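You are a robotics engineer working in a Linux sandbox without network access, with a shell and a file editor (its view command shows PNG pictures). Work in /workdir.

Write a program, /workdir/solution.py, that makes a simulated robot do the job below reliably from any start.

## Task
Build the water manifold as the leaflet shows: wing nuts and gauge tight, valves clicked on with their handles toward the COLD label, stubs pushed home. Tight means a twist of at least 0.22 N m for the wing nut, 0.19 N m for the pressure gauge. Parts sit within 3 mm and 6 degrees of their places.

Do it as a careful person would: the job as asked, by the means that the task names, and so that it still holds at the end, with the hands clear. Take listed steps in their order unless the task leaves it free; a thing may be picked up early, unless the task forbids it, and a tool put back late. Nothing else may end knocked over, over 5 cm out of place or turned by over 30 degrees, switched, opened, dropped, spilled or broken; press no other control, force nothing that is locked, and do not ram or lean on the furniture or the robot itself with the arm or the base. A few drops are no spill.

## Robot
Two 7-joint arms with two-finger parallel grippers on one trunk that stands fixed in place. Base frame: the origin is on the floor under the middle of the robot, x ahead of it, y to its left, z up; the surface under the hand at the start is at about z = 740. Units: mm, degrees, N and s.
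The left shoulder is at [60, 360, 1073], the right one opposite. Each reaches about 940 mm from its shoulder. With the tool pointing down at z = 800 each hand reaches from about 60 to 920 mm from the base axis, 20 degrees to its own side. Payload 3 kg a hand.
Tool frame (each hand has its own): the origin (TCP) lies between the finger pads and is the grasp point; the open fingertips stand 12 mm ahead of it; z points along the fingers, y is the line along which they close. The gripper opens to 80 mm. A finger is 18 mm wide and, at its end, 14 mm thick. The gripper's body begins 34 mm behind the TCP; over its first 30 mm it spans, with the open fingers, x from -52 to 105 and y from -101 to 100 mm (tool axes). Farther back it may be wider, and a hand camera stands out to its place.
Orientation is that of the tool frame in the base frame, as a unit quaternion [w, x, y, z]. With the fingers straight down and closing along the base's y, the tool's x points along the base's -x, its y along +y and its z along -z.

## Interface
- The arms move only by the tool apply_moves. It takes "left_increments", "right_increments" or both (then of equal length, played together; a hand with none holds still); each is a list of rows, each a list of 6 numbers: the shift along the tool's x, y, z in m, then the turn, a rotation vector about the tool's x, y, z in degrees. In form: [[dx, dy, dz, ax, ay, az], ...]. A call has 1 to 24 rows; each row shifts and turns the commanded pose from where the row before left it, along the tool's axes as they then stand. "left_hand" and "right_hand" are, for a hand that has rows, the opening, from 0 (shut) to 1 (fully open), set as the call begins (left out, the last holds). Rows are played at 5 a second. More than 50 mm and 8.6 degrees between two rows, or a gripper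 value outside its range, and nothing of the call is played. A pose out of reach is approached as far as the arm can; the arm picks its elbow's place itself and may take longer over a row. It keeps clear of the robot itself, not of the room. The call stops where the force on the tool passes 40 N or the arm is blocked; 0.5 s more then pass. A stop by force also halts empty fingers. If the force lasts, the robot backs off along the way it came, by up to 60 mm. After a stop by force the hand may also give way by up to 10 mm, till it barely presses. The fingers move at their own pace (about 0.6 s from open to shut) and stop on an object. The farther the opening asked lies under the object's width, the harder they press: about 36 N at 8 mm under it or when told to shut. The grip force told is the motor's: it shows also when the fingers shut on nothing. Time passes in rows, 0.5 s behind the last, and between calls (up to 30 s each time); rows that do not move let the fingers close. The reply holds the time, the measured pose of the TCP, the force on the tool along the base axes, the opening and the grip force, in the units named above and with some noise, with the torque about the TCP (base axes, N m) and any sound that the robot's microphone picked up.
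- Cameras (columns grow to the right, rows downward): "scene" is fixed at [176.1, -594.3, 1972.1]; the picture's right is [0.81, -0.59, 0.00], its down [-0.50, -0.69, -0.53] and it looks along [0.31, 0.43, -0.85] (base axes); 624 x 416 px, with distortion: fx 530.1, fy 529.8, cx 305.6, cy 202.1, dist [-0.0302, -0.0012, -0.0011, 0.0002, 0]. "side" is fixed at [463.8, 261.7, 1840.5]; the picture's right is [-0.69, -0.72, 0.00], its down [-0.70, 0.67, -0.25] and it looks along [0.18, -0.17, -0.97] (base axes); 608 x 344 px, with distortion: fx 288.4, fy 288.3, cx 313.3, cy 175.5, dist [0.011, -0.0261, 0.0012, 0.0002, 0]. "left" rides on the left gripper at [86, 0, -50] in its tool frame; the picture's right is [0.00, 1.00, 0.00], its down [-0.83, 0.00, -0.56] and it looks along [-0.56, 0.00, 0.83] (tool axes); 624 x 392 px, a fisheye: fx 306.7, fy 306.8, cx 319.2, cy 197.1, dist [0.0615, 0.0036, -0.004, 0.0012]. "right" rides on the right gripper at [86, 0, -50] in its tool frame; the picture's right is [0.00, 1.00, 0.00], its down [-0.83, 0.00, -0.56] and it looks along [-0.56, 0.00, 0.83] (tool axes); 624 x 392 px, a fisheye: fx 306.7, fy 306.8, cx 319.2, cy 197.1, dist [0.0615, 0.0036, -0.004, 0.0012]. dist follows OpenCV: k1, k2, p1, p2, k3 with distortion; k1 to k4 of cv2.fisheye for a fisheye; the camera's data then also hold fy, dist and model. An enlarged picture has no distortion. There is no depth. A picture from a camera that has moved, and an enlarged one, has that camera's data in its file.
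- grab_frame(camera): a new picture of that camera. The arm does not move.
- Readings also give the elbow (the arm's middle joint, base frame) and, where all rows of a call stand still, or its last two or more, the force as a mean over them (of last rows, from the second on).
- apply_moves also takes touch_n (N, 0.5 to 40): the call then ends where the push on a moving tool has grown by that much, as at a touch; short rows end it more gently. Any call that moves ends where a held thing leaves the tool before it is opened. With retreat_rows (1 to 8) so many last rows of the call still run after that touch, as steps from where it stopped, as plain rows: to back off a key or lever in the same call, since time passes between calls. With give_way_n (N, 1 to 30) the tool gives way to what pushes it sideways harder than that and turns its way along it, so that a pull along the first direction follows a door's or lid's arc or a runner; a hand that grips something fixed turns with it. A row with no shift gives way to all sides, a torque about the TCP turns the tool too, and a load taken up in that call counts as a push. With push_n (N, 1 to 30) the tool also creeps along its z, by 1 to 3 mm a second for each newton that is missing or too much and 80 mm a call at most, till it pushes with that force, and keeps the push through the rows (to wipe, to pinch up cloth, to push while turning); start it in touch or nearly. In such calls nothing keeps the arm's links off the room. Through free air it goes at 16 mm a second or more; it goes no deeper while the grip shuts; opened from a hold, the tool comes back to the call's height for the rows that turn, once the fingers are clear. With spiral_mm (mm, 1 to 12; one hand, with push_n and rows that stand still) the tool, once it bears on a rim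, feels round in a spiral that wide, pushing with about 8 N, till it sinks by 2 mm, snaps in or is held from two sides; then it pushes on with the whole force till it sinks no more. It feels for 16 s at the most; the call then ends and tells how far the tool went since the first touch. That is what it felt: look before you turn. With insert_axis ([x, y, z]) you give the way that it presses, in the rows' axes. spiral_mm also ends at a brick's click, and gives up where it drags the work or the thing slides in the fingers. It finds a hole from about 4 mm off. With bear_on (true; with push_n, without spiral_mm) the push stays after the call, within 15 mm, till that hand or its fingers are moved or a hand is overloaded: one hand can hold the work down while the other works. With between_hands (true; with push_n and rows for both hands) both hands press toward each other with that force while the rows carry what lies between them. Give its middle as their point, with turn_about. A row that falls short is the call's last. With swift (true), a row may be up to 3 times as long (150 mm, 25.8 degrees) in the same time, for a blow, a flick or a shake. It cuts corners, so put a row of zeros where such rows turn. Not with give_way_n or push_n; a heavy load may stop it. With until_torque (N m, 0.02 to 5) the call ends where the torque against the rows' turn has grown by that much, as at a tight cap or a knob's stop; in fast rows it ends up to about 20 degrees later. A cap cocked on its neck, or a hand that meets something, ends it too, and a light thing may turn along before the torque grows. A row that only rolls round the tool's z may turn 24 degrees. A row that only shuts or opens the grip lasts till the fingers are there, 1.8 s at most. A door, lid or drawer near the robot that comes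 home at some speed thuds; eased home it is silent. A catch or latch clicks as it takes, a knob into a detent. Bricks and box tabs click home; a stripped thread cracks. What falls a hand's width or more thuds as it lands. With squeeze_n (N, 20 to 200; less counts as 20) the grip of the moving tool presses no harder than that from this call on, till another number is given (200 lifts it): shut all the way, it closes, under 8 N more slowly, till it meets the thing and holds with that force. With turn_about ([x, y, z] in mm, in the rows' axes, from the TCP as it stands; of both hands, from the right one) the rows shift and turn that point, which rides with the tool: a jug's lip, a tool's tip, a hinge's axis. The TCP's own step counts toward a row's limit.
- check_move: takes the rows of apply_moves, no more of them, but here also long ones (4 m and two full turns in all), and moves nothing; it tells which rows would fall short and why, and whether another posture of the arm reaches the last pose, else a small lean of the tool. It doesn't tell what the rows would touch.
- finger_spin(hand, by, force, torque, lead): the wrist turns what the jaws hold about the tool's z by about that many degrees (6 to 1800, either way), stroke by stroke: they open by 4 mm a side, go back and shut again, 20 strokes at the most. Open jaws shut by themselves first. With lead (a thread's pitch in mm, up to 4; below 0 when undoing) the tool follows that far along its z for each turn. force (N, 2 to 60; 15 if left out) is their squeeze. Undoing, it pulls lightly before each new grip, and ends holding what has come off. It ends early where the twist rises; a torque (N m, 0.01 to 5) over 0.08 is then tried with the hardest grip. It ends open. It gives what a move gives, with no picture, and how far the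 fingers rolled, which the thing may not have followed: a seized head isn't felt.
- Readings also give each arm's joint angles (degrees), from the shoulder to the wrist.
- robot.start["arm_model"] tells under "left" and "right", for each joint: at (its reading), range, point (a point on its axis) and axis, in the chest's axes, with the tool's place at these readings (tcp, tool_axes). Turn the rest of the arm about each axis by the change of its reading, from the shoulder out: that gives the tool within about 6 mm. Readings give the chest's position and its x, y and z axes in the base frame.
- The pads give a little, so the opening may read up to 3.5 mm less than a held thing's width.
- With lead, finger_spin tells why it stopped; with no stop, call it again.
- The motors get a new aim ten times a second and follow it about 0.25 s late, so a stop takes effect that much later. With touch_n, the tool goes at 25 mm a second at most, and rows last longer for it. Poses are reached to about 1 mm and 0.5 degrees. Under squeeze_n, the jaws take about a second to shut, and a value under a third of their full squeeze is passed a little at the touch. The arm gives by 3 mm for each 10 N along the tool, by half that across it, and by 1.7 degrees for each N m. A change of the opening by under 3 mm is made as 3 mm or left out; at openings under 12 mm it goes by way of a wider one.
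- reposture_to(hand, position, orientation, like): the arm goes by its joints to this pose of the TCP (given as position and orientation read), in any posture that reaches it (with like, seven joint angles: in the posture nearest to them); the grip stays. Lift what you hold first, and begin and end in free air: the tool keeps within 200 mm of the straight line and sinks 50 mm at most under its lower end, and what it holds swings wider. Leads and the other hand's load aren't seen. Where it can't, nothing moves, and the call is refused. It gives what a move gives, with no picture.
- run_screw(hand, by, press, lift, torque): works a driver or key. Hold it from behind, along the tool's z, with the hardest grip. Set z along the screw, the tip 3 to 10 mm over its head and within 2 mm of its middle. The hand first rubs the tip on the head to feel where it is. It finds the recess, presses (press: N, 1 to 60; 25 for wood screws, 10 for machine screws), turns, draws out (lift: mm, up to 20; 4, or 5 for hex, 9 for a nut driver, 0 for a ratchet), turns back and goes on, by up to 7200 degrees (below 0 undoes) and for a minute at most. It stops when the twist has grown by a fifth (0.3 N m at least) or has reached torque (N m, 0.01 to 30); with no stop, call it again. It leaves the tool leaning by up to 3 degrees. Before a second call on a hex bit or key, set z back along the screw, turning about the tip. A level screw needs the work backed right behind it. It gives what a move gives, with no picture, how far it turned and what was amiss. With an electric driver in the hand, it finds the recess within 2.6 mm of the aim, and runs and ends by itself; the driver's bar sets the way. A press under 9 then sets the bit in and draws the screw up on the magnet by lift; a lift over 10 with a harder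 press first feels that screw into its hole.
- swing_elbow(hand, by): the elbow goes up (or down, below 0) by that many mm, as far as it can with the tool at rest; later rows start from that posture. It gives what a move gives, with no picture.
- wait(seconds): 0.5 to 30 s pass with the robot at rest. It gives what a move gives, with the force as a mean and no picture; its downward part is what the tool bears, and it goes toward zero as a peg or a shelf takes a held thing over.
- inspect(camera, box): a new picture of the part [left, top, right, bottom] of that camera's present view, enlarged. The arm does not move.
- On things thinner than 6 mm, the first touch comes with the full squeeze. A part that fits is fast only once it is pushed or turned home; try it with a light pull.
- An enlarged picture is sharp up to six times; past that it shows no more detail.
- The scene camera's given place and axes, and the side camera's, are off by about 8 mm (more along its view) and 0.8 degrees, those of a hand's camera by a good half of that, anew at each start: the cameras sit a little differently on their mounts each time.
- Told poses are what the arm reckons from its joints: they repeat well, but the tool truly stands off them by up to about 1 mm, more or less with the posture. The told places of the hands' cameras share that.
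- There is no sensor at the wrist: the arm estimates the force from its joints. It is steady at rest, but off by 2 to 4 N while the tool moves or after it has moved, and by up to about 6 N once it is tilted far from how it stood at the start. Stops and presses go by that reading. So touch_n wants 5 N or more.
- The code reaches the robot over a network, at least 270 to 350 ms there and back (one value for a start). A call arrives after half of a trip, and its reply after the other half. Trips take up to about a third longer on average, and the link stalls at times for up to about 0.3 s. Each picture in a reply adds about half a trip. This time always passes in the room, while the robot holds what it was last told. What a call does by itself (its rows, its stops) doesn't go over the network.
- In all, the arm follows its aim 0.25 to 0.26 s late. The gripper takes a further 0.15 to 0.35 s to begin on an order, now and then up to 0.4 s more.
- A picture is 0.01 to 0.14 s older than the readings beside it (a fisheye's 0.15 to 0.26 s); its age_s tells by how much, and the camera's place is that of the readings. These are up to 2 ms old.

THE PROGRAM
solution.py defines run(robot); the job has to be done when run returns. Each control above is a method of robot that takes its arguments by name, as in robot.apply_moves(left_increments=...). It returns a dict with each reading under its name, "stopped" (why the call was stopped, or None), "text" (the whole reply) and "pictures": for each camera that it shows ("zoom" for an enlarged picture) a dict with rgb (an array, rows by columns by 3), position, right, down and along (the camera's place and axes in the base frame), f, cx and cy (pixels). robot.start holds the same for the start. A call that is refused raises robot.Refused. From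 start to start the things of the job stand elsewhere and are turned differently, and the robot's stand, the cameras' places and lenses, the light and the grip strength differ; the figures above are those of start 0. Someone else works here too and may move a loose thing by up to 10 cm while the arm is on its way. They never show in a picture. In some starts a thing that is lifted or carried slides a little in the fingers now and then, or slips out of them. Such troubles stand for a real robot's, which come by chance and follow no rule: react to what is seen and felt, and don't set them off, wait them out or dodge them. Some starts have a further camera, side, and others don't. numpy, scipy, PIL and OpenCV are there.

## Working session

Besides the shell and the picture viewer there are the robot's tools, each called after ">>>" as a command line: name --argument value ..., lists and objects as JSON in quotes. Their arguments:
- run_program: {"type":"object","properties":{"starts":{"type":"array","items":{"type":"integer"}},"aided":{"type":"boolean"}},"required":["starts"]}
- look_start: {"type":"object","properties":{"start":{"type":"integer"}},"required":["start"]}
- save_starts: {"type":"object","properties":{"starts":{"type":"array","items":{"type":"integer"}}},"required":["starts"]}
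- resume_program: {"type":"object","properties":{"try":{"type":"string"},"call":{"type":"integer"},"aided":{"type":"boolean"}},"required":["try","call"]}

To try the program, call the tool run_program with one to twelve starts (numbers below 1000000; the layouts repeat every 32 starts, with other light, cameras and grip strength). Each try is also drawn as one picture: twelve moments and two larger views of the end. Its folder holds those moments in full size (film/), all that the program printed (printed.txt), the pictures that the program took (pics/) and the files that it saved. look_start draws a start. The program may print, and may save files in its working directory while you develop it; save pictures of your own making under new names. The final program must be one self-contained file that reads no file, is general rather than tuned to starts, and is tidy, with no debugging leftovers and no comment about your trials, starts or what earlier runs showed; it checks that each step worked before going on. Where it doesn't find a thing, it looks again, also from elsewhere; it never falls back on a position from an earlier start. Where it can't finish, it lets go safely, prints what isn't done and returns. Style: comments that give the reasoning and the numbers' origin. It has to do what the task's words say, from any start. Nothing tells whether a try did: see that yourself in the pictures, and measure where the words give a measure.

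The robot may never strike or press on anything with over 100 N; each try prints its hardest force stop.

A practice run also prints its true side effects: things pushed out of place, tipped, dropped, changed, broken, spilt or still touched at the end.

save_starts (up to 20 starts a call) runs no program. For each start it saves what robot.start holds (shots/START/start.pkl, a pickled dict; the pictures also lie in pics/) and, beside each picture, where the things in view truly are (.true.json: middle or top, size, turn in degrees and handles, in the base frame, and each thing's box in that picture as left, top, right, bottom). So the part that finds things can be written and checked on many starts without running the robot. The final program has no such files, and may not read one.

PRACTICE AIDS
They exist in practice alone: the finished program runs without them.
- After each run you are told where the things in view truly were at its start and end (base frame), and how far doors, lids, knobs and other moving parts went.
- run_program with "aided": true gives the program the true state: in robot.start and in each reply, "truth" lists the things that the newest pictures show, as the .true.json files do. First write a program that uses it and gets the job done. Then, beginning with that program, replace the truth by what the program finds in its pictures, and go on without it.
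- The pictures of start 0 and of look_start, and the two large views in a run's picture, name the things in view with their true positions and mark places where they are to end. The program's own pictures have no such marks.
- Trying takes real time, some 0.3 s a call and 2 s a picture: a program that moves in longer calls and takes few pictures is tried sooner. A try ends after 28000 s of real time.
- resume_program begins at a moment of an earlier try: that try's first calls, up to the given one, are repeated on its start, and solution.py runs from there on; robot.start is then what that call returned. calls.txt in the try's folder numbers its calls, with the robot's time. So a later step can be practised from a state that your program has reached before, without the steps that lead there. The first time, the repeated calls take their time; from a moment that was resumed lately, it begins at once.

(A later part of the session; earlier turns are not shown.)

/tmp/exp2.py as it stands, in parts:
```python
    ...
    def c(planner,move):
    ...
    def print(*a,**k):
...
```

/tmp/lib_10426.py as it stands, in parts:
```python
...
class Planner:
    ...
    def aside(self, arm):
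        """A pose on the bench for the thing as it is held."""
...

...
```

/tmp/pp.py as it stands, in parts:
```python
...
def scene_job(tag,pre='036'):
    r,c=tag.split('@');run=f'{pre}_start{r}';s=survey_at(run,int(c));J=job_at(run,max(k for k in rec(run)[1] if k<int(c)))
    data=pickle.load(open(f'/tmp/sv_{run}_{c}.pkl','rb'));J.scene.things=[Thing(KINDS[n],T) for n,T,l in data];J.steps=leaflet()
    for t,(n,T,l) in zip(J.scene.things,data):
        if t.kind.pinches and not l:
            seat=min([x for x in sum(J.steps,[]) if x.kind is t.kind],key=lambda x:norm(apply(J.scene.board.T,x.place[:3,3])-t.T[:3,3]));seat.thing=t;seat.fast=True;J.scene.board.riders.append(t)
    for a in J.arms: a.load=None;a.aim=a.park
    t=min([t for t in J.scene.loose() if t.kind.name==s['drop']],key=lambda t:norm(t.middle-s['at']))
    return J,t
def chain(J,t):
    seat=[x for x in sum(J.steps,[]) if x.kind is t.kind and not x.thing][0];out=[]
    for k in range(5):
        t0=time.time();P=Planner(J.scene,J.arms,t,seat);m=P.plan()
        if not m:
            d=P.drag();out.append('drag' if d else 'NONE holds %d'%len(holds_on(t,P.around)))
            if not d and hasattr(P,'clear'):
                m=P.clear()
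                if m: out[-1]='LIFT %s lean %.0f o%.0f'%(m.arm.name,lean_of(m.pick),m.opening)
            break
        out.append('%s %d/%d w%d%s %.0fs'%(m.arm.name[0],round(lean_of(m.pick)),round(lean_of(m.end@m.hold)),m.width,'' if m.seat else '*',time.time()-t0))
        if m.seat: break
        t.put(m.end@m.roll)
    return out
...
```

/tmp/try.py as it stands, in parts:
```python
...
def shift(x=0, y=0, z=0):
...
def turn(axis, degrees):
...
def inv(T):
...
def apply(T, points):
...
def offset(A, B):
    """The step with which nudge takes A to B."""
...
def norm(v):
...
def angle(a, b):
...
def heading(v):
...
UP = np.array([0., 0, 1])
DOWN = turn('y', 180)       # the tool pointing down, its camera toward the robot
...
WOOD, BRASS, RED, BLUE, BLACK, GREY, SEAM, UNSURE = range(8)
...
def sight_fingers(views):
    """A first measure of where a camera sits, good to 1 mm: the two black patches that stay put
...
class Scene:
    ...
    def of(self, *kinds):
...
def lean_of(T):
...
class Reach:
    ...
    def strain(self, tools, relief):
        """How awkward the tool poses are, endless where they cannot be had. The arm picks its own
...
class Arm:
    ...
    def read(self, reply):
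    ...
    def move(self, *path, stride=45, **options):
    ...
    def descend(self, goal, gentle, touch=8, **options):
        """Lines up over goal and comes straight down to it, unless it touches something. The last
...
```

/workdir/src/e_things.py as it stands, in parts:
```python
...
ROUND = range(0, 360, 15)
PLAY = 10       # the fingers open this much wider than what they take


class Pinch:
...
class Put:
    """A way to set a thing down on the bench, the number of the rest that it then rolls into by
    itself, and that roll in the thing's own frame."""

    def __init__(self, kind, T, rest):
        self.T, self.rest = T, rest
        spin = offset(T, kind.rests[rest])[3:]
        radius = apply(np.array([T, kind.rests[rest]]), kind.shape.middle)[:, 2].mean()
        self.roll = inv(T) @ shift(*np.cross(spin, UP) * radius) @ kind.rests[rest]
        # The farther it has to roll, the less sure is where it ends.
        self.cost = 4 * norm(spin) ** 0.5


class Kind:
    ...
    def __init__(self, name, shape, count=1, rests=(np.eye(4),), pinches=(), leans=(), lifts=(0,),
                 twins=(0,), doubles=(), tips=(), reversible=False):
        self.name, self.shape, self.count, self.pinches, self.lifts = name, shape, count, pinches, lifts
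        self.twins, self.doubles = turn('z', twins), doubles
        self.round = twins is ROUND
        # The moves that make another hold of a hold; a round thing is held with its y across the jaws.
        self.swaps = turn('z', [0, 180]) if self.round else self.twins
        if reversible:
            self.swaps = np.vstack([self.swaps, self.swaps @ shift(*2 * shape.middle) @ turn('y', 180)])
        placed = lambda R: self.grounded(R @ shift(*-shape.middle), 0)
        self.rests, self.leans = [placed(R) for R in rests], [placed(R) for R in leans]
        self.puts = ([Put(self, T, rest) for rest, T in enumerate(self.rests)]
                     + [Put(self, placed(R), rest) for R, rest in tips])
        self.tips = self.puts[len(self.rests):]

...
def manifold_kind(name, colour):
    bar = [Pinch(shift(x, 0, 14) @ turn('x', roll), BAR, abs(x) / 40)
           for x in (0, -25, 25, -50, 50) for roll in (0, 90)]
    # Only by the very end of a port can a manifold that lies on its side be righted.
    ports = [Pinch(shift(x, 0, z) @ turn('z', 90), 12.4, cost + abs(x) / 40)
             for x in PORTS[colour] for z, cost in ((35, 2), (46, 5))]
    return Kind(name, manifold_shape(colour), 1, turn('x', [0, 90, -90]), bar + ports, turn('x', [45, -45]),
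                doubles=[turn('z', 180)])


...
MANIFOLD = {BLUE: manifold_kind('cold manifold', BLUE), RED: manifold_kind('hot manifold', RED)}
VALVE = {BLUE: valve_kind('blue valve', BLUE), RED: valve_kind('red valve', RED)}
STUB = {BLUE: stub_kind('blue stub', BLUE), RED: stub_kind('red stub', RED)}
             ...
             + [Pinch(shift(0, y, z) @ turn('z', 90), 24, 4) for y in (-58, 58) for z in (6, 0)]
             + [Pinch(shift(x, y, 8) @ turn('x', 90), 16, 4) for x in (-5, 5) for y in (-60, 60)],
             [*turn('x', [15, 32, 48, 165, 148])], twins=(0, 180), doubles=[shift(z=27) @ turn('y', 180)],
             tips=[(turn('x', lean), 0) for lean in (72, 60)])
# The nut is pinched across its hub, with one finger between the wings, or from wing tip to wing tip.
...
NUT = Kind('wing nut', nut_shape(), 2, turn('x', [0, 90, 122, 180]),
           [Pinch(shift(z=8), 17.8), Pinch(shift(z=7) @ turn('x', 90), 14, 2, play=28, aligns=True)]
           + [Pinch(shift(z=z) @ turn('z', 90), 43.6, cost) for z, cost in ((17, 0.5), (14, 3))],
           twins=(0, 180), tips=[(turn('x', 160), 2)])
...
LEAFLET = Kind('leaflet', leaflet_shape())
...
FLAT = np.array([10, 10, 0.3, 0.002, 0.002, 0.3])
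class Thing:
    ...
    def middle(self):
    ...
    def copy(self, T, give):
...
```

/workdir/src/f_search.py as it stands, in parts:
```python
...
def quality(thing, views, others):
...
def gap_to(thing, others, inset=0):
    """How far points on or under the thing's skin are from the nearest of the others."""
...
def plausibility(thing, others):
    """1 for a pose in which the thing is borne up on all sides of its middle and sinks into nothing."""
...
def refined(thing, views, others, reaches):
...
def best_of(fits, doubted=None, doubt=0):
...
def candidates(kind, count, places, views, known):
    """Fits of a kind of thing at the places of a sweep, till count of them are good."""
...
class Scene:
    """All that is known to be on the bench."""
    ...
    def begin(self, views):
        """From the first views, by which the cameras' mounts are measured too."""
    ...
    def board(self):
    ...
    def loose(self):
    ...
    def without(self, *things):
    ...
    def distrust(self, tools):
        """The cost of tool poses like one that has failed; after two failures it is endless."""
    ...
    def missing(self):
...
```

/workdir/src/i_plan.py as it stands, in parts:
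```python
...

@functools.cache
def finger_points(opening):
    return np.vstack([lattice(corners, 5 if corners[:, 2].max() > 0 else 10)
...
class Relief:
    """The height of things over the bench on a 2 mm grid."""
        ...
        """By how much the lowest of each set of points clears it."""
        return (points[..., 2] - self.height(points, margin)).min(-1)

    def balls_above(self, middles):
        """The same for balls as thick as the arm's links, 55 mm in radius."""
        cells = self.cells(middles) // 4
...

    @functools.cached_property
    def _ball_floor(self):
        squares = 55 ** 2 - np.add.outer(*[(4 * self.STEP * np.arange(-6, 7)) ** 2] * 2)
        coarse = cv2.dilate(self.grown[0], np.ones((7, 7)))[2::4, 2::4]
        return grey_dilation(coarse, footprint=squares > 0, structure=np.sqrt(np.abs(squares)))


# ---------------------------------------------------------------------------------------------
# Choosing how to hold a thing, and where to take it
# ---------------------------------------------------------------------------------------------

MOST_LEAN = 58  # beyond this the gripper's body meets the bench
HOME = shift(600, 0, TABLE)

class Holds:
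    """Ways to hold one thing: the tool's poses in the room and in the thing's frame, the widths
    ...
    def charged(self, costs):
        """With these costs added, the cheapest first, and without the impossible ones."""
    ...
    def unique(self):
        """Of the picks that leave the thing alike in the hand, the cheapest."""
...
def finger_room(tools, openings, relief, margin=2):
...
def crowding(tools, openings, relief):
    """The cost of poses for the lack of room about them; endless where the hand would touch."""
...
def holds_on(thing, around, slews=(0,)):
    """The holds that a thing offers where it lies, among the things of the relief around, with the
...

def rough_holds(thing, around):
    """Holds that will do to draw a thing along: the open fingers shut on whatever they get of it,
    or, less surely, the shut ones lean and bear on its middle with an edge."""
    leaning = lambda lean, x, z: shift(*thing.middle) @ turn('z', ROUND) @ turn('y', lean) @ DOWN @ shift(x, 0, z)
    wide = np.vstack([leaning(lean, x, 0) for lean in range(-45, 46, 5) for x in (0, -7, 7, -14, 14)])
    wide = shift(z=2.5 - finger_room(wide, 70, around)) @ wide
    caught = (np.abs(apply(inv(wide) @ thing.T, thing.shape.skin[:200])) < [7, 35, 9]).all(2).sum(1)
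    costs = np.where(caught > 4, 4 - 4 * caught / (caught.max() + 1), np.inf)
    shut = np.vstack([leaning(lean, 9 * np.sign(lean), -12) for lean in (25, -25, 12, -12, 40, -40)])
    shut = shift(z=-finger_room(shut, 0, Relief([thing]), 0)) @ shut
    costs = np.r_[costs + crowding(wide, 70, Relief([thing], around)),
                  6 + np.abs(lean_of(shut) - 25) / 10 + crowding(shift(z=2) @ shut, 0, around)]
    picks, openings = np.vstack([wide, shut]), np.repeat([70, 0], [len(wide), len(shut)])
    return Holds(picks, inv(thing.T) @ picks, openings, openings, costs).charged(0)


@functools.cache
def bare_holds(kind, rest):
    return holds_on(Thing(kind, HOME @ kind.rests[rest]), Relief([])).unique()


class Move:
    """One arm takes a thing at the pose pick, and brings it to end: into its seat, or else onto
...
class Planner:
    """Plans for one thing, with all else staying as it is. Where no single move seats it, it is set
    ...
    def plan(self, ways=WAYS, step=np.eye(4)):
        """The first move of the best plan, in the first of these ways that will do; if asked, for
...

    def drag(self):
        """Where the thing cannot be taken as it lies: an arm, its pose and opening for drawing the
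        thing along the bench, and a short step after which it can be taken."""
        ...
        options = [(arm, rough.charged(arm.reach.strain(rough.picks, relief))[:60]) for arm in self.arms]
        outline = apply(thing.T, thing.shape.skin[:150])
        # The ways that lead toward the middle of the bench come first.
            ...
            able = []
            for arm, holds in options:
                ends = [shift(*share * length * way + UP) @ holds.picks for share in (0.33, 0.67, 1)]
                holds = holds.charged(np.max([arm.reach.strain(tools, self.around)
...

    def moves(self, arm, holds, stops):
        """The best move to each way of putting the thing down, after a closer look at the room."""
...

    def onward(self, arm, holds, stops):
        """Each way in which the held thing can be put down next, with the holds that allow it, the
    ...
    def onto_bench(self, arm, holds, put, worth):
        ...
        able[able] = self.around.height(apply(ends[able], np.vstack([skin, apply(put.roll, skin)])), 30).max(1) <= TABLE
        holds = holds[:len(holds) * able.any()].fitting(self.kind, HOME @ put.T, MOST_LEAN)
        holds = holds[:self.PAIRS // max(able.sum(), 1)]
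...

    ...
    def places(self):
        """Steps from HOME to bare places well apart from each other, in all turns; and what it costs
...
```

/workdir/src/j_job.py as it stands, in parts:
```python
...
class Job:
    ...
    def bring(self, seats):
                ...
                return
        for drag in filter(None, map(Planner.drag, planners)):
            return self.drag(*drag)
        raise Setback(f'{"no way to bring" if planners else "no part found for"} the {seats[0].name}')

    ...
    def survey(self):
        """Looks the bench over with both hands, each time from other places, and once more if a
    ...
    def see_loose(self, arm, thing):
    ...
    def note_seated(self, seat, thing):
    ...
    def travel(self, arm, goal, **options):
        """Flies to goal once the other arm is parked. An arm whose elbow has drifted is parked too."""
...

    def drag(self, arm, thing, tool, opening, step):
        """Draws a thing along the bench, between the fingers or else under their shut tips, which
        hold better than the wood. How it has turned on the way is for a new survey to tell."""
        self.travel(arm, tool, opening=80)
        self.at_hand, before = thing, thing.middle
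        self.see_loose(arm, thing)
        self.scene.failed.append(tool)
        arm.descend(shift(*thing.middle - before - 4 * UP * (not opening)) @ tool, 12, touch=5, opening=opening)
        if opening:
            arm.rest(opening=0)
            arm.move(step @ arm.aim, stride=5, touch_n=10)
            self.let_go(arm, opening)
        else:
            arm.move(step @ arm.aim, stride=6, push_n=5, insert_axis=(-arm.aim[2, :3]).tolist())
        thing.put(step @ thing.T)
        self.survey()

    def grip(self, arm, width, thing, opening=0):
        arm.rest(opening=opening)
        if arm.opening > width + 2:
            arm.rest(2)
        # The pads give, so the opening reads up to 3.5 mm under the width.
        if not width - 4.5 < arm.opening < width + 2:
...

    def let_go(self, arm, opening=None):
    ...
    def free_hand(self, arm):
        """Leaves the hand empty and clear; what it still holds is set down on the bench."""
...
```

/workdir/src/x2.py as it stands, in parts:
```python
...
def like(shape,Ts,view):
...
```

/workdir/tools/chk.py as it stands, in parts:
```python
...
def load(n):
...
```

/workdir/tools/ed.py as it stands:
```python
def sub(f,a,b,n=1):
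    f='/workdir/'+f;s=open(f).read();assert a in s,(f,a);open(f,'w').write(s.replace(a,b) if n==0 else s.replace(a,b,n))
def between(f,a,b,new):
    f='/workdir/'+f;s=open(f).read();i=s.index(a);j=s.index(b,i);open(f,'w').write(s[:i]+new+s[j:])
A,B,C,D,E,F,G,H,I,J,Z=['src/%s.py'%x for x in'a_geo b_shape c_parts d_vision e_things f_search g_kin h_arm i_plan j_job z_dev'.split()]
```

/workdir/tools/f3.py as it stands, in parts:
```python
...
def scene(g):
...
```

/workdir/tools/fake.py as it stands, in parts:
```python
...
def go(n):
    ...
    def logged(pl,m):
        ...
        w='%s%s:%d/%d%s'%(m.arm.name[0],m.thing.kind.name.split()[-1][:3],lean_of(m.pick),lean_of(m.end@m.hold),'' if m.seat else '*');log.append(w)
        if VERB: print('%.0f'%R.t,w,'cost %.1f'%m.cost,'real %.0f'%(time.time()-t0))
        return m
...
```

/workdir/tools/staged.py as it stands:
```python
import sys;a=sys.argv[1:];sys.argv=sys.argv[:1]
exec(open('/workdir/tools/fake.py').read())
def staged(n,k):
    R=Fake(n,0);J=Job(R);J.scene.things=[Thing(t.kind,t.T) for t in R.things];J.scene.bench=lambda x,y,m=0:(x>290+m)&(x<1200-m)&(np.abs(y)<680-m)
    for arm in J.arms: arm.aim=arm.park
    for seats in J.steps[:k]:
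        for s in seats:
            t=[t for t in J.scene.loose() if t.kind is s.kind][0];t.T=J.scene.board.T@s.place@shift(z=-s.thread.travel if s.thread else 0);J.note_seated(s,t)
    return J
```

```bash
cd /workdir; cat > /tmp/p2.py <<'E'
import sys;sys.argv=sys.argv[:1]
exec(open('/tmp/pp.py').read())
J,t=scene_job('54@58');seat=[x for x in sum(J.steps,[]) if x.kind is t.kind and not x.thing][0]
for k in range(4):
    P=Planner(J.scene,J.arms,t,seat);m=P.plan()
    print('at',t.middle.round(),heading(t.T[:3,0]).round(),'->',m.end[:3,3].round(),heading(m.end[:3,0]).round(),angle(m.end[:3,2],UP),m.arm.name,'cost %.1f'%m.cost,'lean',lean_of(m.pick).round(),m.width)
    print('  spots',P.places[0][:,0,:2,3].round()+[600,0])
    for rest in range(3):
        for stops in (0,1): w=P.worth(rest,stops);print('  worth',rest,stops,np.isfinite(w).sum(),w.min().round(1))
    for arm in J.arms:
        h=holds_on(t,P.around);h=h.charged(arm.reach.strain(h.picks,P.around)).unique()
        for put,able,ends,costs in P.onward(arm,h,1): print('   ',arm.name,'holds',len(h),'put',put.rest,len(able),len(ends),np.isfinite(costs).sum())
    t.put(m.end@m.roll)
E
python3 /tmp/p2.py 2>&1 | tr -s ' \n' ' ' | sed 's/ at \[/\nat [/g; s/ spots/\n spots/g; s/ worth 0 0/\n worth 0 0/g' | cut -c1-700
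```

```text
at [803. -41. 757.] 126.0 -> [ 534. -444. 754.] 160.0 89.99999999999999 right cost 36.9 lean 35.0 12.4
 spots [[ 770. -15.] [ 770. 60.] [ 770. 135.] [ 770. 210.] [ 440. -60.] [ 440. 165.] [ 440. 255.] [ 440. -270.] [ 635. -420.] [ 740. -435.] [ 770. 495.] [ 530. -420.]]
 worth 0 0 216 2.2 worth 0 1 214 2.9 worth 1 0 0 inf worth 1 1 42 17.1 worth 2 0 0 inf worth 2 1 30 17.3 left holds 7 put 0 0 26 0 left holds 7 put 1 0 0 0 left holds 7 put 2 0 0 0 right holds 10 put 0 0 26 0 right holds 10 put 1 0 0 0 right holds 10 put 2 0 0 0
at [ 530. -420. 754.] 160.0 -> [ 534. -444. 754.] 160.0 89.99999999999999 right cost 17.4 lean 5.0 28.0
 spots [[ 530. -420.] [ 605. -420.] [ 440. -270.] [ 440. -345.] [ 440. -90.] [ 770. -45.] [ 455. -435.] [ 560. -480.] [ 770. 45.] [ 680. -435.] [ 770. 150.] [ 440. 165.]]
 worth 0 0 216 2.7 worth 0 1 216 4.1 worth 1 0 0 inf worth 1 1 74 16.1 worth 2 0 0 inf worth 2 1 71 17.0 left holds 0 put 0 0 45 0 left holds 0 put 1 0 0 0 left holds 0 put 2 0 0 0 right holds 76 put 0 0 45 0 right holds 76 put 1 0 0 0 right holds 76 put 2 0 0 0
at [ 530. -420. 754.] 160.0 -> [ 534. -444. 754.] 160.0 89.99999999999999 right cost 17.4 lean 5.0 28.0
 spots [[ 530. -420.] [ 605. -420.] [ 440. -270.] [ 440. -345.] [ 440. -90.] [ 770. -45.] [ 455. -435.] [ 560. -480.] [ 770. 45.] [ 680. -435.] [ 770. 150.] [ 440. 165.]]
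 worth 0 0 216 2.7 worth 0 1 216 4.1 worth 1 0 0 inf worth 1 1 74 16.1 worth 2 0 0 inf worth 2 1 71 17.0 left holds 0 put 0 0 45 0 left holds 0 put 1 0 0 0 left holds 0 put 2 0 0 0 right holds 76 put 0 0 45 0 right holds 76 put 1 0 0 0 right holds 76 put 2 0 0 0
at [ 530. -420. 754.] 160.0 -> [ 534. -444. 754.] 160.0 89.99999999999999 right cost 17.4 lean 5.0 28.0
 spots [[ 530. -420.] [ 605. -420.] [ 440. -270.] [ 440. -345.] [ 440. -90.] [ 770. -45.] [ 455. -435.] [ 560. -480.] [ 770. 45.] [ 680. -435.] [ 770. 150.] [ 440. 165.]]
 worth 0 0 216 2.7 worth 0 1 216 4.1 worth 1 0 0 inf worth 1 1 74 16.1 worth 2 0 0 inf worth 2 1 71 17.0 left holds 0 put 0 0 45 0 left holds 0 put 1 0 0 0 left holds 0 put 2 0 0 0 right holds 76 put 0 0 45 0 right holds 76 put 1 0 0 0 right holds 76 put 2 0 0 0 
```

```bash
cd /workdir; python3 - <<'E'
exec(open('tools/ed.py').read())
sub(E,"((35, 2), (46, 5))","((35, 2), (46, 5), (48, 6))")
sub(E,'''    itself, and that roll in the thing's own frame."""

    def __init__(self, kind, T, rest):
        self.T, self.rest = T, rest''','''    itself, and that roll in the thing's own frame. lean: how far the hand may lean for it."""

    def __init__(self, kind, T, rest, lean):
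        self.T, self.rest, self.lean = T, rest, lean''')
sub(E,"""[Put(self, T, rest) for rest, T in enumerate(self.rests)]
                     + [Put(self, placed(R), rest) for R, rest in tips])""","""[Put(self, T, rest, MOST_LEAN) for rest, T in enumerate(self.rests)]
                     + [Put(self, placed(R), rest, 75) for R, rest in tips])""")
sub(E,"PLAY = 10       # the fingers open this much wider than what they take\n","PLAY = 10       # the fingers open this much wider than what they take\nMOST_LEAN = 58  # beyond this the gripper's body meets the bench, unless it holds a thing high up\n")
sub(I,"MOST_LEAN = 58  # beyond this the gripper's body meets the bench\n","")
sub(I,"HOME @ put.T, MOST_LEAN)","HOME @ put.T, put.lean)")
sub(E,"for lean in (72, 60)]","for lean in (68, 60)]")
between(I,"def rough_holds(","@functools.cache\ndef bare_holds",'''def rough_holds(thing, around):
    """Holds that will do to shift a thing: the open fingers shut on whatever they get of it,
    or, less surely, the shut ones lean and bear on its middle with an edge."""
    leaning = lambda lean, x, z: shift(*thing.middle) @ turn('z', ROUND) @ turn('y', lean) @ DOWN @ shift(x, 0, z)
    picks, costs, openings = [], [], (70, 45, 25)
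    for opening in openings:
        tools = np.vstack([leaning(lean, x, 0) for lean in range(-45, 46, 5) for x in (0, -7, 7, -14, 14)])
        # As low as the fingers can go, and still shut without catching anything else.
        room = np.min([finger_room(tools, narrower, around) for narrower in range(opening, 0, -20)], 0)
        tools = shift(z=2.5 - np.minimum(room, 15)) @ tools
        caught = (np.abs(apply(inv(tools) @ thing.T, thing.shape.skin[:200])) < [7, opening / 2, 9]).all(2).sum(1)
        picks.append(tools)
        costs.append(np.where(caught > 4, 4 - 4 * caught / (caught.max() + 1) + (70 - opening) / 25, np.inf)
                     + crowding(tools, opening, Relief([thing], around)))
    shut = np.vstack([leaning(lean, 9 * np.sign(lean), -12) for lean in (25, -25, 12, -12, 40, -40)])
    picks.append(shift(z=-finger_room(shut, 0, Relief([thing]), 0)) @ shut)
    costs.append(6 + np.abs(lean_of(shut) - 25) / 10 + crowding(shift(z=2) @ picks[-1], 0, around))
    openings, picks = np.repeat([*openings, 0], [len(tools) for tools in picks]), np.vstack(picks)
    return Holds(picks, inv(thing.T) @ picks, openings, openings, np.concatenate(costs)).charged(0)


''')
between(I,"    def drag(self):","        outline = apply(thing.T, thing.shape.skin[:150])",'''    @functools.cached_property
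    def rough(self):
        """For each arm, its best rough holds."""
        holds, relief = rough_holds(self.thing, self.around), Relief([self.thing], self.around)
        holds = holds.charged(self.scene.distrust(holds.picks))
        return [(arm, holds.charged(arm.reach.strain(holds.picks, relief))[:60]) for arm in self.arms]

    def drag(self):
        """Where the thing cannot be taken as it lies: an arm, its pose and opening for drawing the
        thing along the bench, and a short step after which it can be taken."""
        thing = self.thing
''')
sub(I,"for arm, holds in options:\n                ends","for arm, holds in self.rough:\n                ends")
sub(I,"    def moves(self, arm, holds, stops):",'''    def lift(self):
        """The same with no step, for lifting it out anyhow, so that it comes to lie otherwise."""
        able = [(arm, hold) for arm, holds in self.rough for hold in holds[holds.openings > 0][:1]]
        if able:
            arm, hold = min(able, key=lambda option: option[1].costs)
            return arm, self.thing, hold.picks, hold.openings, None

    def moves(self, arm, holds, stops):''')
sub(J,"""        for drag in filter(None, map(Planner.drag, planners)):
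            return self.drag(*drag)""","""        for remedy, planner in itertools.product((Planner.drag, Planner.lift), planners):
            shifting = remedy(planner)
            if shifting:
                return self.drag(*shifting)""")
between(J,"    def drag(self, arm","    def grip(",'''    def drag(self, arm, thing, tool, opening, step):
        """Draws a thing along the bench, between the fingers or else under their shut tips, which
        hold better than the wood; with no step, it is lifted and put aside. How it has turned on the
        way is for a new survey to tell."""
        self.travel(arm, tool, opening=80)
        self.at_hand, before = thing, thing.middle
        self.see_loose(arm, thing)
        self.scene.failed.append(tool)
        arm.descend(shift(*thing.middle - before - 4 * UP * (not opening)) @ tool, 12, touch=5, opening=opening)
        arm.rest(opening=0)
        if step is None:
            arm.load, arm.hold = thing, inv(thing.T) @ arm.aim
            self.free_hand(arm)
        else:
            pressing = dict(touch_n=10) if opening else dict(push_n=5, insert_axis=(-arm.aim[2, :3]).tolist())
            arm.move(step @ arm.aim, stride=5, **pressing)
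            thing.put(step @ thing.T)
            if opening:
                self.let_go(arm, opening)
        self.survey()

''')
E
python3 - <<'E'
s=open('/tmp/pp.py').read()
s=s.replace("r,c=tag.split('@');","tag,*at=tag.split(':');r,c=tag.split('@');").replace("norm(t.middle-s['at']))","norm(t.middle[:2]-(np.array(at,float) if at else s['at'][:2])))")
s=s.replace("""hasattr(P,'clear'):
                m=P.clear()
                if m: out[-1]='LIFT %s lean %.0f o%.0f'%(m.arm.name,lean_of(m.pick),m.opening)""","""1:
                m=P.lift()
                if m: out[-1]='LIFT %s lean %.0f o%.0f z%.0f'%(m[0].name,lean_of(m[2]),m[3],m[2][2,3])""").replace("        t.put(m.end@m.roll)","        t.put(m.end@m.roll);t.places.append(t.middle)")
open('/tmp/pp.py','w').write(s)
E
python3 /tmp/pp.py 44@63 48@102 48@137 49@677:525:43 & python3 /tmp/pp.py 51@126 53@141:432:-157 54@58 48@239:526:-11; wait;  ONLY=strap python3 /tmp/rs.py 4 11 20 & ONLY=strap python3 /tmp/rs.py 5 12 21; wait
```

```text
44@63 | hot manifold | [770.  -3. 764.] | 52 | NONE holds 0
51@126 | strap | [576. -32. 779.] | 51 | LIFT left lean 5 o70 z790
48@102 | strap | [ 504. -243.  748.] | 180 | l 45/67 w24* 0s | r 5/5 w24 0s
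53@141:432:-157 | strap | [ 432. -157.  779.] | 32 | LIFT left lean 25 o70 z777
48@137 | strap | [ 496. -135.  777.] | 153 | r 29/57 w24* 0s | l 5/5 w24 0s
49@677:525:43 | blue valve | [525.  43. 769.] | 92 | LIFT right lean 20 o70 z786
54@58 | hot manifold | [803. -41. 757.] | 90 | r 35/35 w12* 1s | r 50/40 w12* 0s | r 0/1 w28 0s
48@239:526:-11 | wing nut | [526. -11. 766.] | 85 | LIFT left lean 25 o70 z777
4 strap 90 NONE(348,-78 g50):15 NONE(427,-166 g50):20 NONE(350,-58 g50):11
4 strap 180 40/72*:0 40/72*:0 15/15*:1
5 strap 90 NONE(451,-350 g50):22 NONE(466,-317 g50):21 NONE(597,-254 g24):9
5 strap 180 40/72*:0 40/72*:0 40/72*:0
12 strap 90 NONE(630,-188 g4):10 NONE(593,-330 g12):10 NONE(691,-252 g50):10
12 strap 180 5/5*:1 35/35*:1 40/72*:0
11 strap 90 NONE(394,-325 g50):18 NONE(362,-424 g50):13 NONE(426,-410 g50):19
11 strap 180 40/72*:0 40/72*:0 40/72*:0
21 strap 90 NONE(718,-253 g46):12 NONE(569,-315 g50):17 NONE(667,-215 g28):11
21 strap 180 40/72*:0 40/72*:0 drag:2
20 strap 90 NONE(615,-426 g36):9 NONE(656,-473 g50):14 NONE(582,-552 g50):12
20 strap 180 0/0*:1 40/72*:0 40/72*:0
```

```bash
cd /workdir; python3 - <<'E'
exec(open('tools/ed.py').read())
sub(E,"turn('x', 90), 16, 4) for x","turn('x', 90), 16, 4, play=26) for x")
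E
cat > /tmp/p3.py <<'E'
import sys;sys.argv=sys.argv[:1]
exec(open('/tmp/pp.py').read())
J,t=scene_job('44@63');c=J.scene.of(MANIFOLD[BLUE])[0];c.T=J.scene.board.T@J.steps[0][0].place;J.note_seated(J.steps[0][0],c);print(chain(J,t))
# random things in the channel / on the board
for n,step,kind in [(4,4,VALVE[BLUE]),(11,5,STUB[RED]),(20,2,NUT)]:
    exec(open('/workdir/tools/staged.py').read().split('\n',2)[2])
    J=staged(n,step);rng=np.random.default_rng(1);t=[t for t in J.scene.loose() if t.kind is kind][0];k=0
    while k<8:
        rest=kind.rests[1]
        t.T=J.scene.board.T@shift(rng.uniform(-90,90),rng.uniform(-20,20) if k<6 else 72,18)@turn('z',rng.uniform(0,360))@rest
        if gap_to(t,J.scene.without(t)).min()<-.5: continue
        k+=1;own=inv(J.scene.board.T)@t.T;print(kind.name,apply(own,t.shape.middle).round(),round(heading(own[:3,2])),chain(J,t),flush=True)
E
ONLY=strap python3 /tmp/rs.py 4 11 5 | grep 90 & python3 /tmp/p3.py; wait
```

```text
['l 3/55 w12* 1s', 'l 0/0 w28 0s']
blue valve [59. -4. 29.] -162 ['NONE holds 0']
blue valve [-40.  -1.  29.] -7 ['LIFT left lean 20 o70 z784']
blue valve [41.  6. 29.] 155 ['LIFT left lean 20 o70 z784']
blue valve [-14.   7.  29.] 164 ['LIFT left lean 20 o70 z784']
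blue valve [34.  0. 29.] 28 ['LIFT left lean 20 o70 z784']
blue valve [61. -4. 29.] -9 ['NONE holds 0']
4 strap 90 40/53*:0 40/56*:0 40/53*:0
11 strap 90 25/69*:0 40/53*:0 25/69*:0
5 strap 90 40/53*:0 40/56*:0 drag:1
Still running in the background as job /tmp/bash_jobs.1000/db5fb14615b7 (pid 18436).
```

```bash
kill -- -$(cat /tmp/bash_jobs.1000/db5fb14615b7/pid); cd /workdir; sed -i 's/if k<6 else 72/if k<6 else rng.uniform(68,85)/; s/^J,t=scene_job.*$//; s/(4,4,VALVE\[BLUE\]),//' /tmp/p3.py; sed 's/(11,5,STUB\[RED\]),//' /tmp/p3.py > /tmp/p3b.py; sed -i 's/,(20,2,NUT)//' /tmp/p3.py; timeout 280 python3 /tmp/p3.py & timeout 280 python3 /tmp/p3b.py; wait
```

```text
wing nut [81. -8. 27.] 62 ['NONE holds 0']
red stub [-40.  -1.  26.] -7 ['NONE holds 0']
wing nut [59. -4. 27.] 108 ['LIFT left lean 20 o25 z785']
red stub [-14.   7.  26.] 164 ['NONE holds 0']
wing nut [-85.  10.  27.] 104 ['NONE holds 0']
red stub [34.  0. 26.] 28 ['NONE holds 0']
wing nut [ -8. -15.  27.] 55 ['LIFT right lean 5 o70 z774']
red stub [23.  8. 26.] -172 ['NONE holds 0']
wing nut [-40.  -1.  27.] -97 ['LIFT left lean 15 o25 z783']
red stub [-34.  -4.  26.] -21 ['NONE holds 0']
wing nut [83.  9. 27.] 105 ['NONE holds 0']
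red stub [-21.   0.  26.] 6 ['NONE holds 0']
wing nut [-40.  71.  27.] -101 ['LIFT left lean 20 o70 z775']
red stub [-25.  81.  26.] 10 ['NONE holds 0']
wing nut [50. 78. 27.] -120 ['LIFT left lean 15 o70 z774']
red stub [-10.  74.  26.] 172 ['NONE holds 0']
```

```bash
cd /workdir; cat tools/chk.py | head -20; cat > tools/first.py <<'E'
# first survey on recorded layouts against the cached finds
import sys;ARGS=sys.argv[1:];sys.argv=sys.argv[:1];__name__='x'
exec(open('/workdir/tools/chk.py').read())
for n in map(int,ARGS):
    V=survey(n);t0=time.time();sight_fingers(V[:5]);sight_fingers(V[5:]);S=Scene();S.begin(V);old=load(n)[0];out=[]
    for t in S.things:
        o=min([o for o in old if o.kind is t.kind] or [None],key=lambda o:o and norm(o.middle-t.middle))
        if o is None: out.append('NEW '+t.kind.name);continue
        d=norm(o.middle-t.middle);a=min(np.degrees(norm(offset(o.T@w,t.T)[3:])) for w in (turn('z',range(0,360,3)) if t.kind.round else t.kind.twins))
        if d>(15 if t.kind is LEAFLET else 4) or a>12: out.append('%s d%.0f a%.0f q%.2f t%.0f'%(t.kind.name,d,a,quality(t,V,S.without(t)),angle(t.T[:3,2],UP)))
    print(n,'%.0fs'%(time.time()-t0),*out,'missing '*bool(S.missing()),*[k.name for k in S.missing()],sep=' | ',flush=True)
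E
(python3 tools/first.py $(seq 1 2 31) > /tmp/odd.txt 2>&1 & python3 tools/first.py $(seq 0 2 30) > /tmp/even.txt 2>&1; wait; sort -n /tmp/even.txt /tmp/odd.txt)
```

```text
exec(open('/workdir/tools/data.py').read())
KINDS={k.name:k for k in [BOARD,LEAFLET,RACK,STRAP,NUT,GAUGE,PEG_BOARD,STAND,*MANIFOLD.values(),*VALVE.values(),*STUB.values()]}
TN={'board':'manifold backboard','strap':'clamp strap','blue valve':'shutoff valve','red valve':'shutoff valve','blue stub':'pipe stub','red stub':'pipe stub'}
def load(n):
    f,m,sl=pickle.load(open(f'/tmp/found{n}.pkl','rb'));out=[]
    for name,T,info in f: t=Thing(KINDS[name],T);t.info=info;out.append(t)
    return out,m,sl
def views(n):
    V=survey(n);_,m,sl=load(n);V[0].arm.mount,V[-1].arm.mount=m
    for v,s in zip(V,sl): v.slack=s
    return V
if __name__=='__main__':
  for n in range(32):
    th,_,_=load(n);tr=truth(n);msg=[]
    for t in th:
        c=[x for x in tr if x['name']==TN.get(t.kind.name,t.kind.name)];q=t.info[1] if t.info else 1
        tilt=angle(t.T[:3,2],UP);s=''
        if c:
            x=min(c,key=lambda x:norm(x['centre']-t.middle));d=norm(x['centre']-t.middle)
            dy=(heading(t.T[:3,0])-x['yaw']+180)%360-180
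Still running in the background as job /tmp/bash_jobs.1000/531bc3dfa68c (pid 18495).
```

```bash
sort -n /tmp/even.txt /tmp/odd.txt | sed 's/ | $//' | tr '\n' ';'
```

```text
0 | 36s;1 | 33s;2 | 38s;3 | 40s;4 | 35s | blue valve d10 a176 q0.44 t92;5 | 32s;6 | 32s;7 | 40s | hot manifold d24 a180 q0.40 t0 | blue valve d4 a28 q0.58 t90 | blue valve d1 a16 q0.47 t92;8 | 41s | leaflet d86 a0 q0.32 t0 | hot manifold d24 a180 q0.38 t0 | blue valve d1 a179 q0.47 t105 | rack d0 a180 q0.17 t0;9 | 37s;10 | 40s | rack d0 a180 q0.14 t0;11 | 36s;12 | 33s | rack d0 a180 q0.21 t0;13 | 37s;14 | 40s;15 | 32s;16 | 35s;17 | 33s | rack d0 a180 q0.18 t0;18 | 37s;19 | 33s;20 | 38s | blue stub d8 a1 q0.39 t0 | rack d0 a180 q0.19 t0;21 | 39s | rack d0 a180 q0.19 t0;22 | 37s | rack d0 a180 q0.17 t0;23 | 32s;24 | 33s;25 | 36s | blue valve d2 a13 q0.65 t92;26 | 40s;27 | 36s;28 | 37s;29 | 36s;30 | 36s;31 | 37s;
```

```bash
cd /workdir; python3 - <<'E'
exec(open('tools/ed.py').read())
between(F,"    score, thing = best_of([(score * plausibility","def candidates(",'''    score, thing = best_of([(score * plausibility(thing, others), thing) for score, thing in fits])
    # Height and lean are what pictures from above tell worst, so a plain rest is preferred,
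    # the more so with nothing near to lean on.
    rests = map(levelled, dict.fromkeys([thing, best_of(fits)[1], Thing(like.kind, starts[0])]))
    flats = [refined(like.copy(T, FLAT), views, others, (6, 3)) for T in rests if T is not None]
    return best_of([(score, thing)] + flats, thing, 0.15 if gap_to(thing, others).min() > 4 else 0.04)


''')
E
sed -i "s/if d>(15 if t.kind is LEAFLET else 4) or a>12:/if t.kind is not RACK and (d>(15 if t.kind is LEAFLET else 4) or a>12):/" tools/first.py
python3 tools/first.py 4 8 25 & python3 tools/first.py 7 20; wait; mv src src_new; cp -r old/src_0100 src; echo OLD;  python3 tools/first.py 4 8 & python3 tools/first.py 7 20; wait; rm -r src; mv src_new src
```

```text
4 | 37s | blue valve d10 a0 q0.50 t92 | 
7 | 41s | hot manifold d24 a180 q0.40 t0 | blue valve d4 a28 q0.58 t90 | blue valve d1 a16 q0.47 t92 | 
8 | 43s | leaflet d86 a0 q0.32 t0 | hot manifold d24 a180 q0.38 t0 | blue valve d1 a179 q0.47 t105 | 
20 | 40s | 
25 | 37s | blue valve d2 a13 q0.65 t92 | 
OLD
4 | 31s | red valve d2 a20 q0.66 t91 | blue valve d10 a0 q0.49 t92 | 
7 | 33s | blue valve d3 a28 q0.58 t90 | blue valve d2 a16 q0.46 t92 | 
8 | 33s | leaflet d87 a0 q0.40 t0 | blue valve d2 a12 q0.56 t77 | 
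20 | 35s | 
```

```bash
cd /workdir && ls && ls src old && wc -l src/*.py && cat tools/build.sh && cat tools/first.py && nproc && free -g
```

```text
old
pics
runs
shots
solution.py
src
start0
tools
v
old:
geo.py
kin.py
src_0100
src_1945
src_2130
src_2250
src_2330
x0.py
x1.py

src:
a_geo.py
b_shape.py
c_parts.py
d_vision.py
e_things.py
f_search.py
g_kin.py
h_arm.py
i_plan.py
j_job.py
x2.py
z_dev.py
    96 src/a_geo.py
   101 src/b_shape.py
    89 src/c_parts.py
   269 src/d_vision.py
   150 src/e_things.py
   357 src/f_search.py
    95 src/g_kin.py
   125 src/h_arm.py
   363 src/i_plan.py
   584 src/j_job.py
    86 src/x2.py
    85 src/z_dev.py
  2400 total
#!/bin/bash
# usage: build.sh OUT [extra files]
cd /workdir; out=$1; shift; cat $(ls src/[a-w]_*.py) "$@" > $out
# first survey on recorded layouts against the cached finds
import sys;ARGS=sys.argv[1:];sys.argv=sys.argv[:1];__name__='x'
exec(open('/workdir/tools/chk.py').read())
for n in map(int,ARGS):
    V=survey(n);t0=time.time();sight_fingers(V[:5]);sight_fingers(V[5:]);S=Scene();S.begin(V);old=load(n)[0];out=[]
    for t in S.things:
        o=min([o for o in old if o.kind is t.kind] or [None],key=lambda o:o and norm(o.middle-t.middle))
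        if o is None: out.append('NEW '+t.kind.name);continue
        d=norm(o.middle-t.middle);a=min(np.degrees(norm(offset(o.T@w,t.T)[3:])) for w in (turn('z',range(0,360,3)) if t.kind.round else t.kind.twins))
        if t.kind is not RACK and (d>(15 if t.kind is LEAFLET else 4) or a>12): out.append('%s d%.0f a%.0f q%.2f t%.0f'%(t.kind.name,d,a,quality(t,V,S.without(t)),angle(t.T[:3,2],UP)))
    print(n,'%.0fs'%(time.time()-t0),*out,'missing '*bool(S.missing()),*[k.name for k in S.missing()],sep=' | ',flush=True)
2
               total        used        free      shared  buff/cache   available
Mem:               3           0           3           0           0           3
Swap:              0           0           0
```

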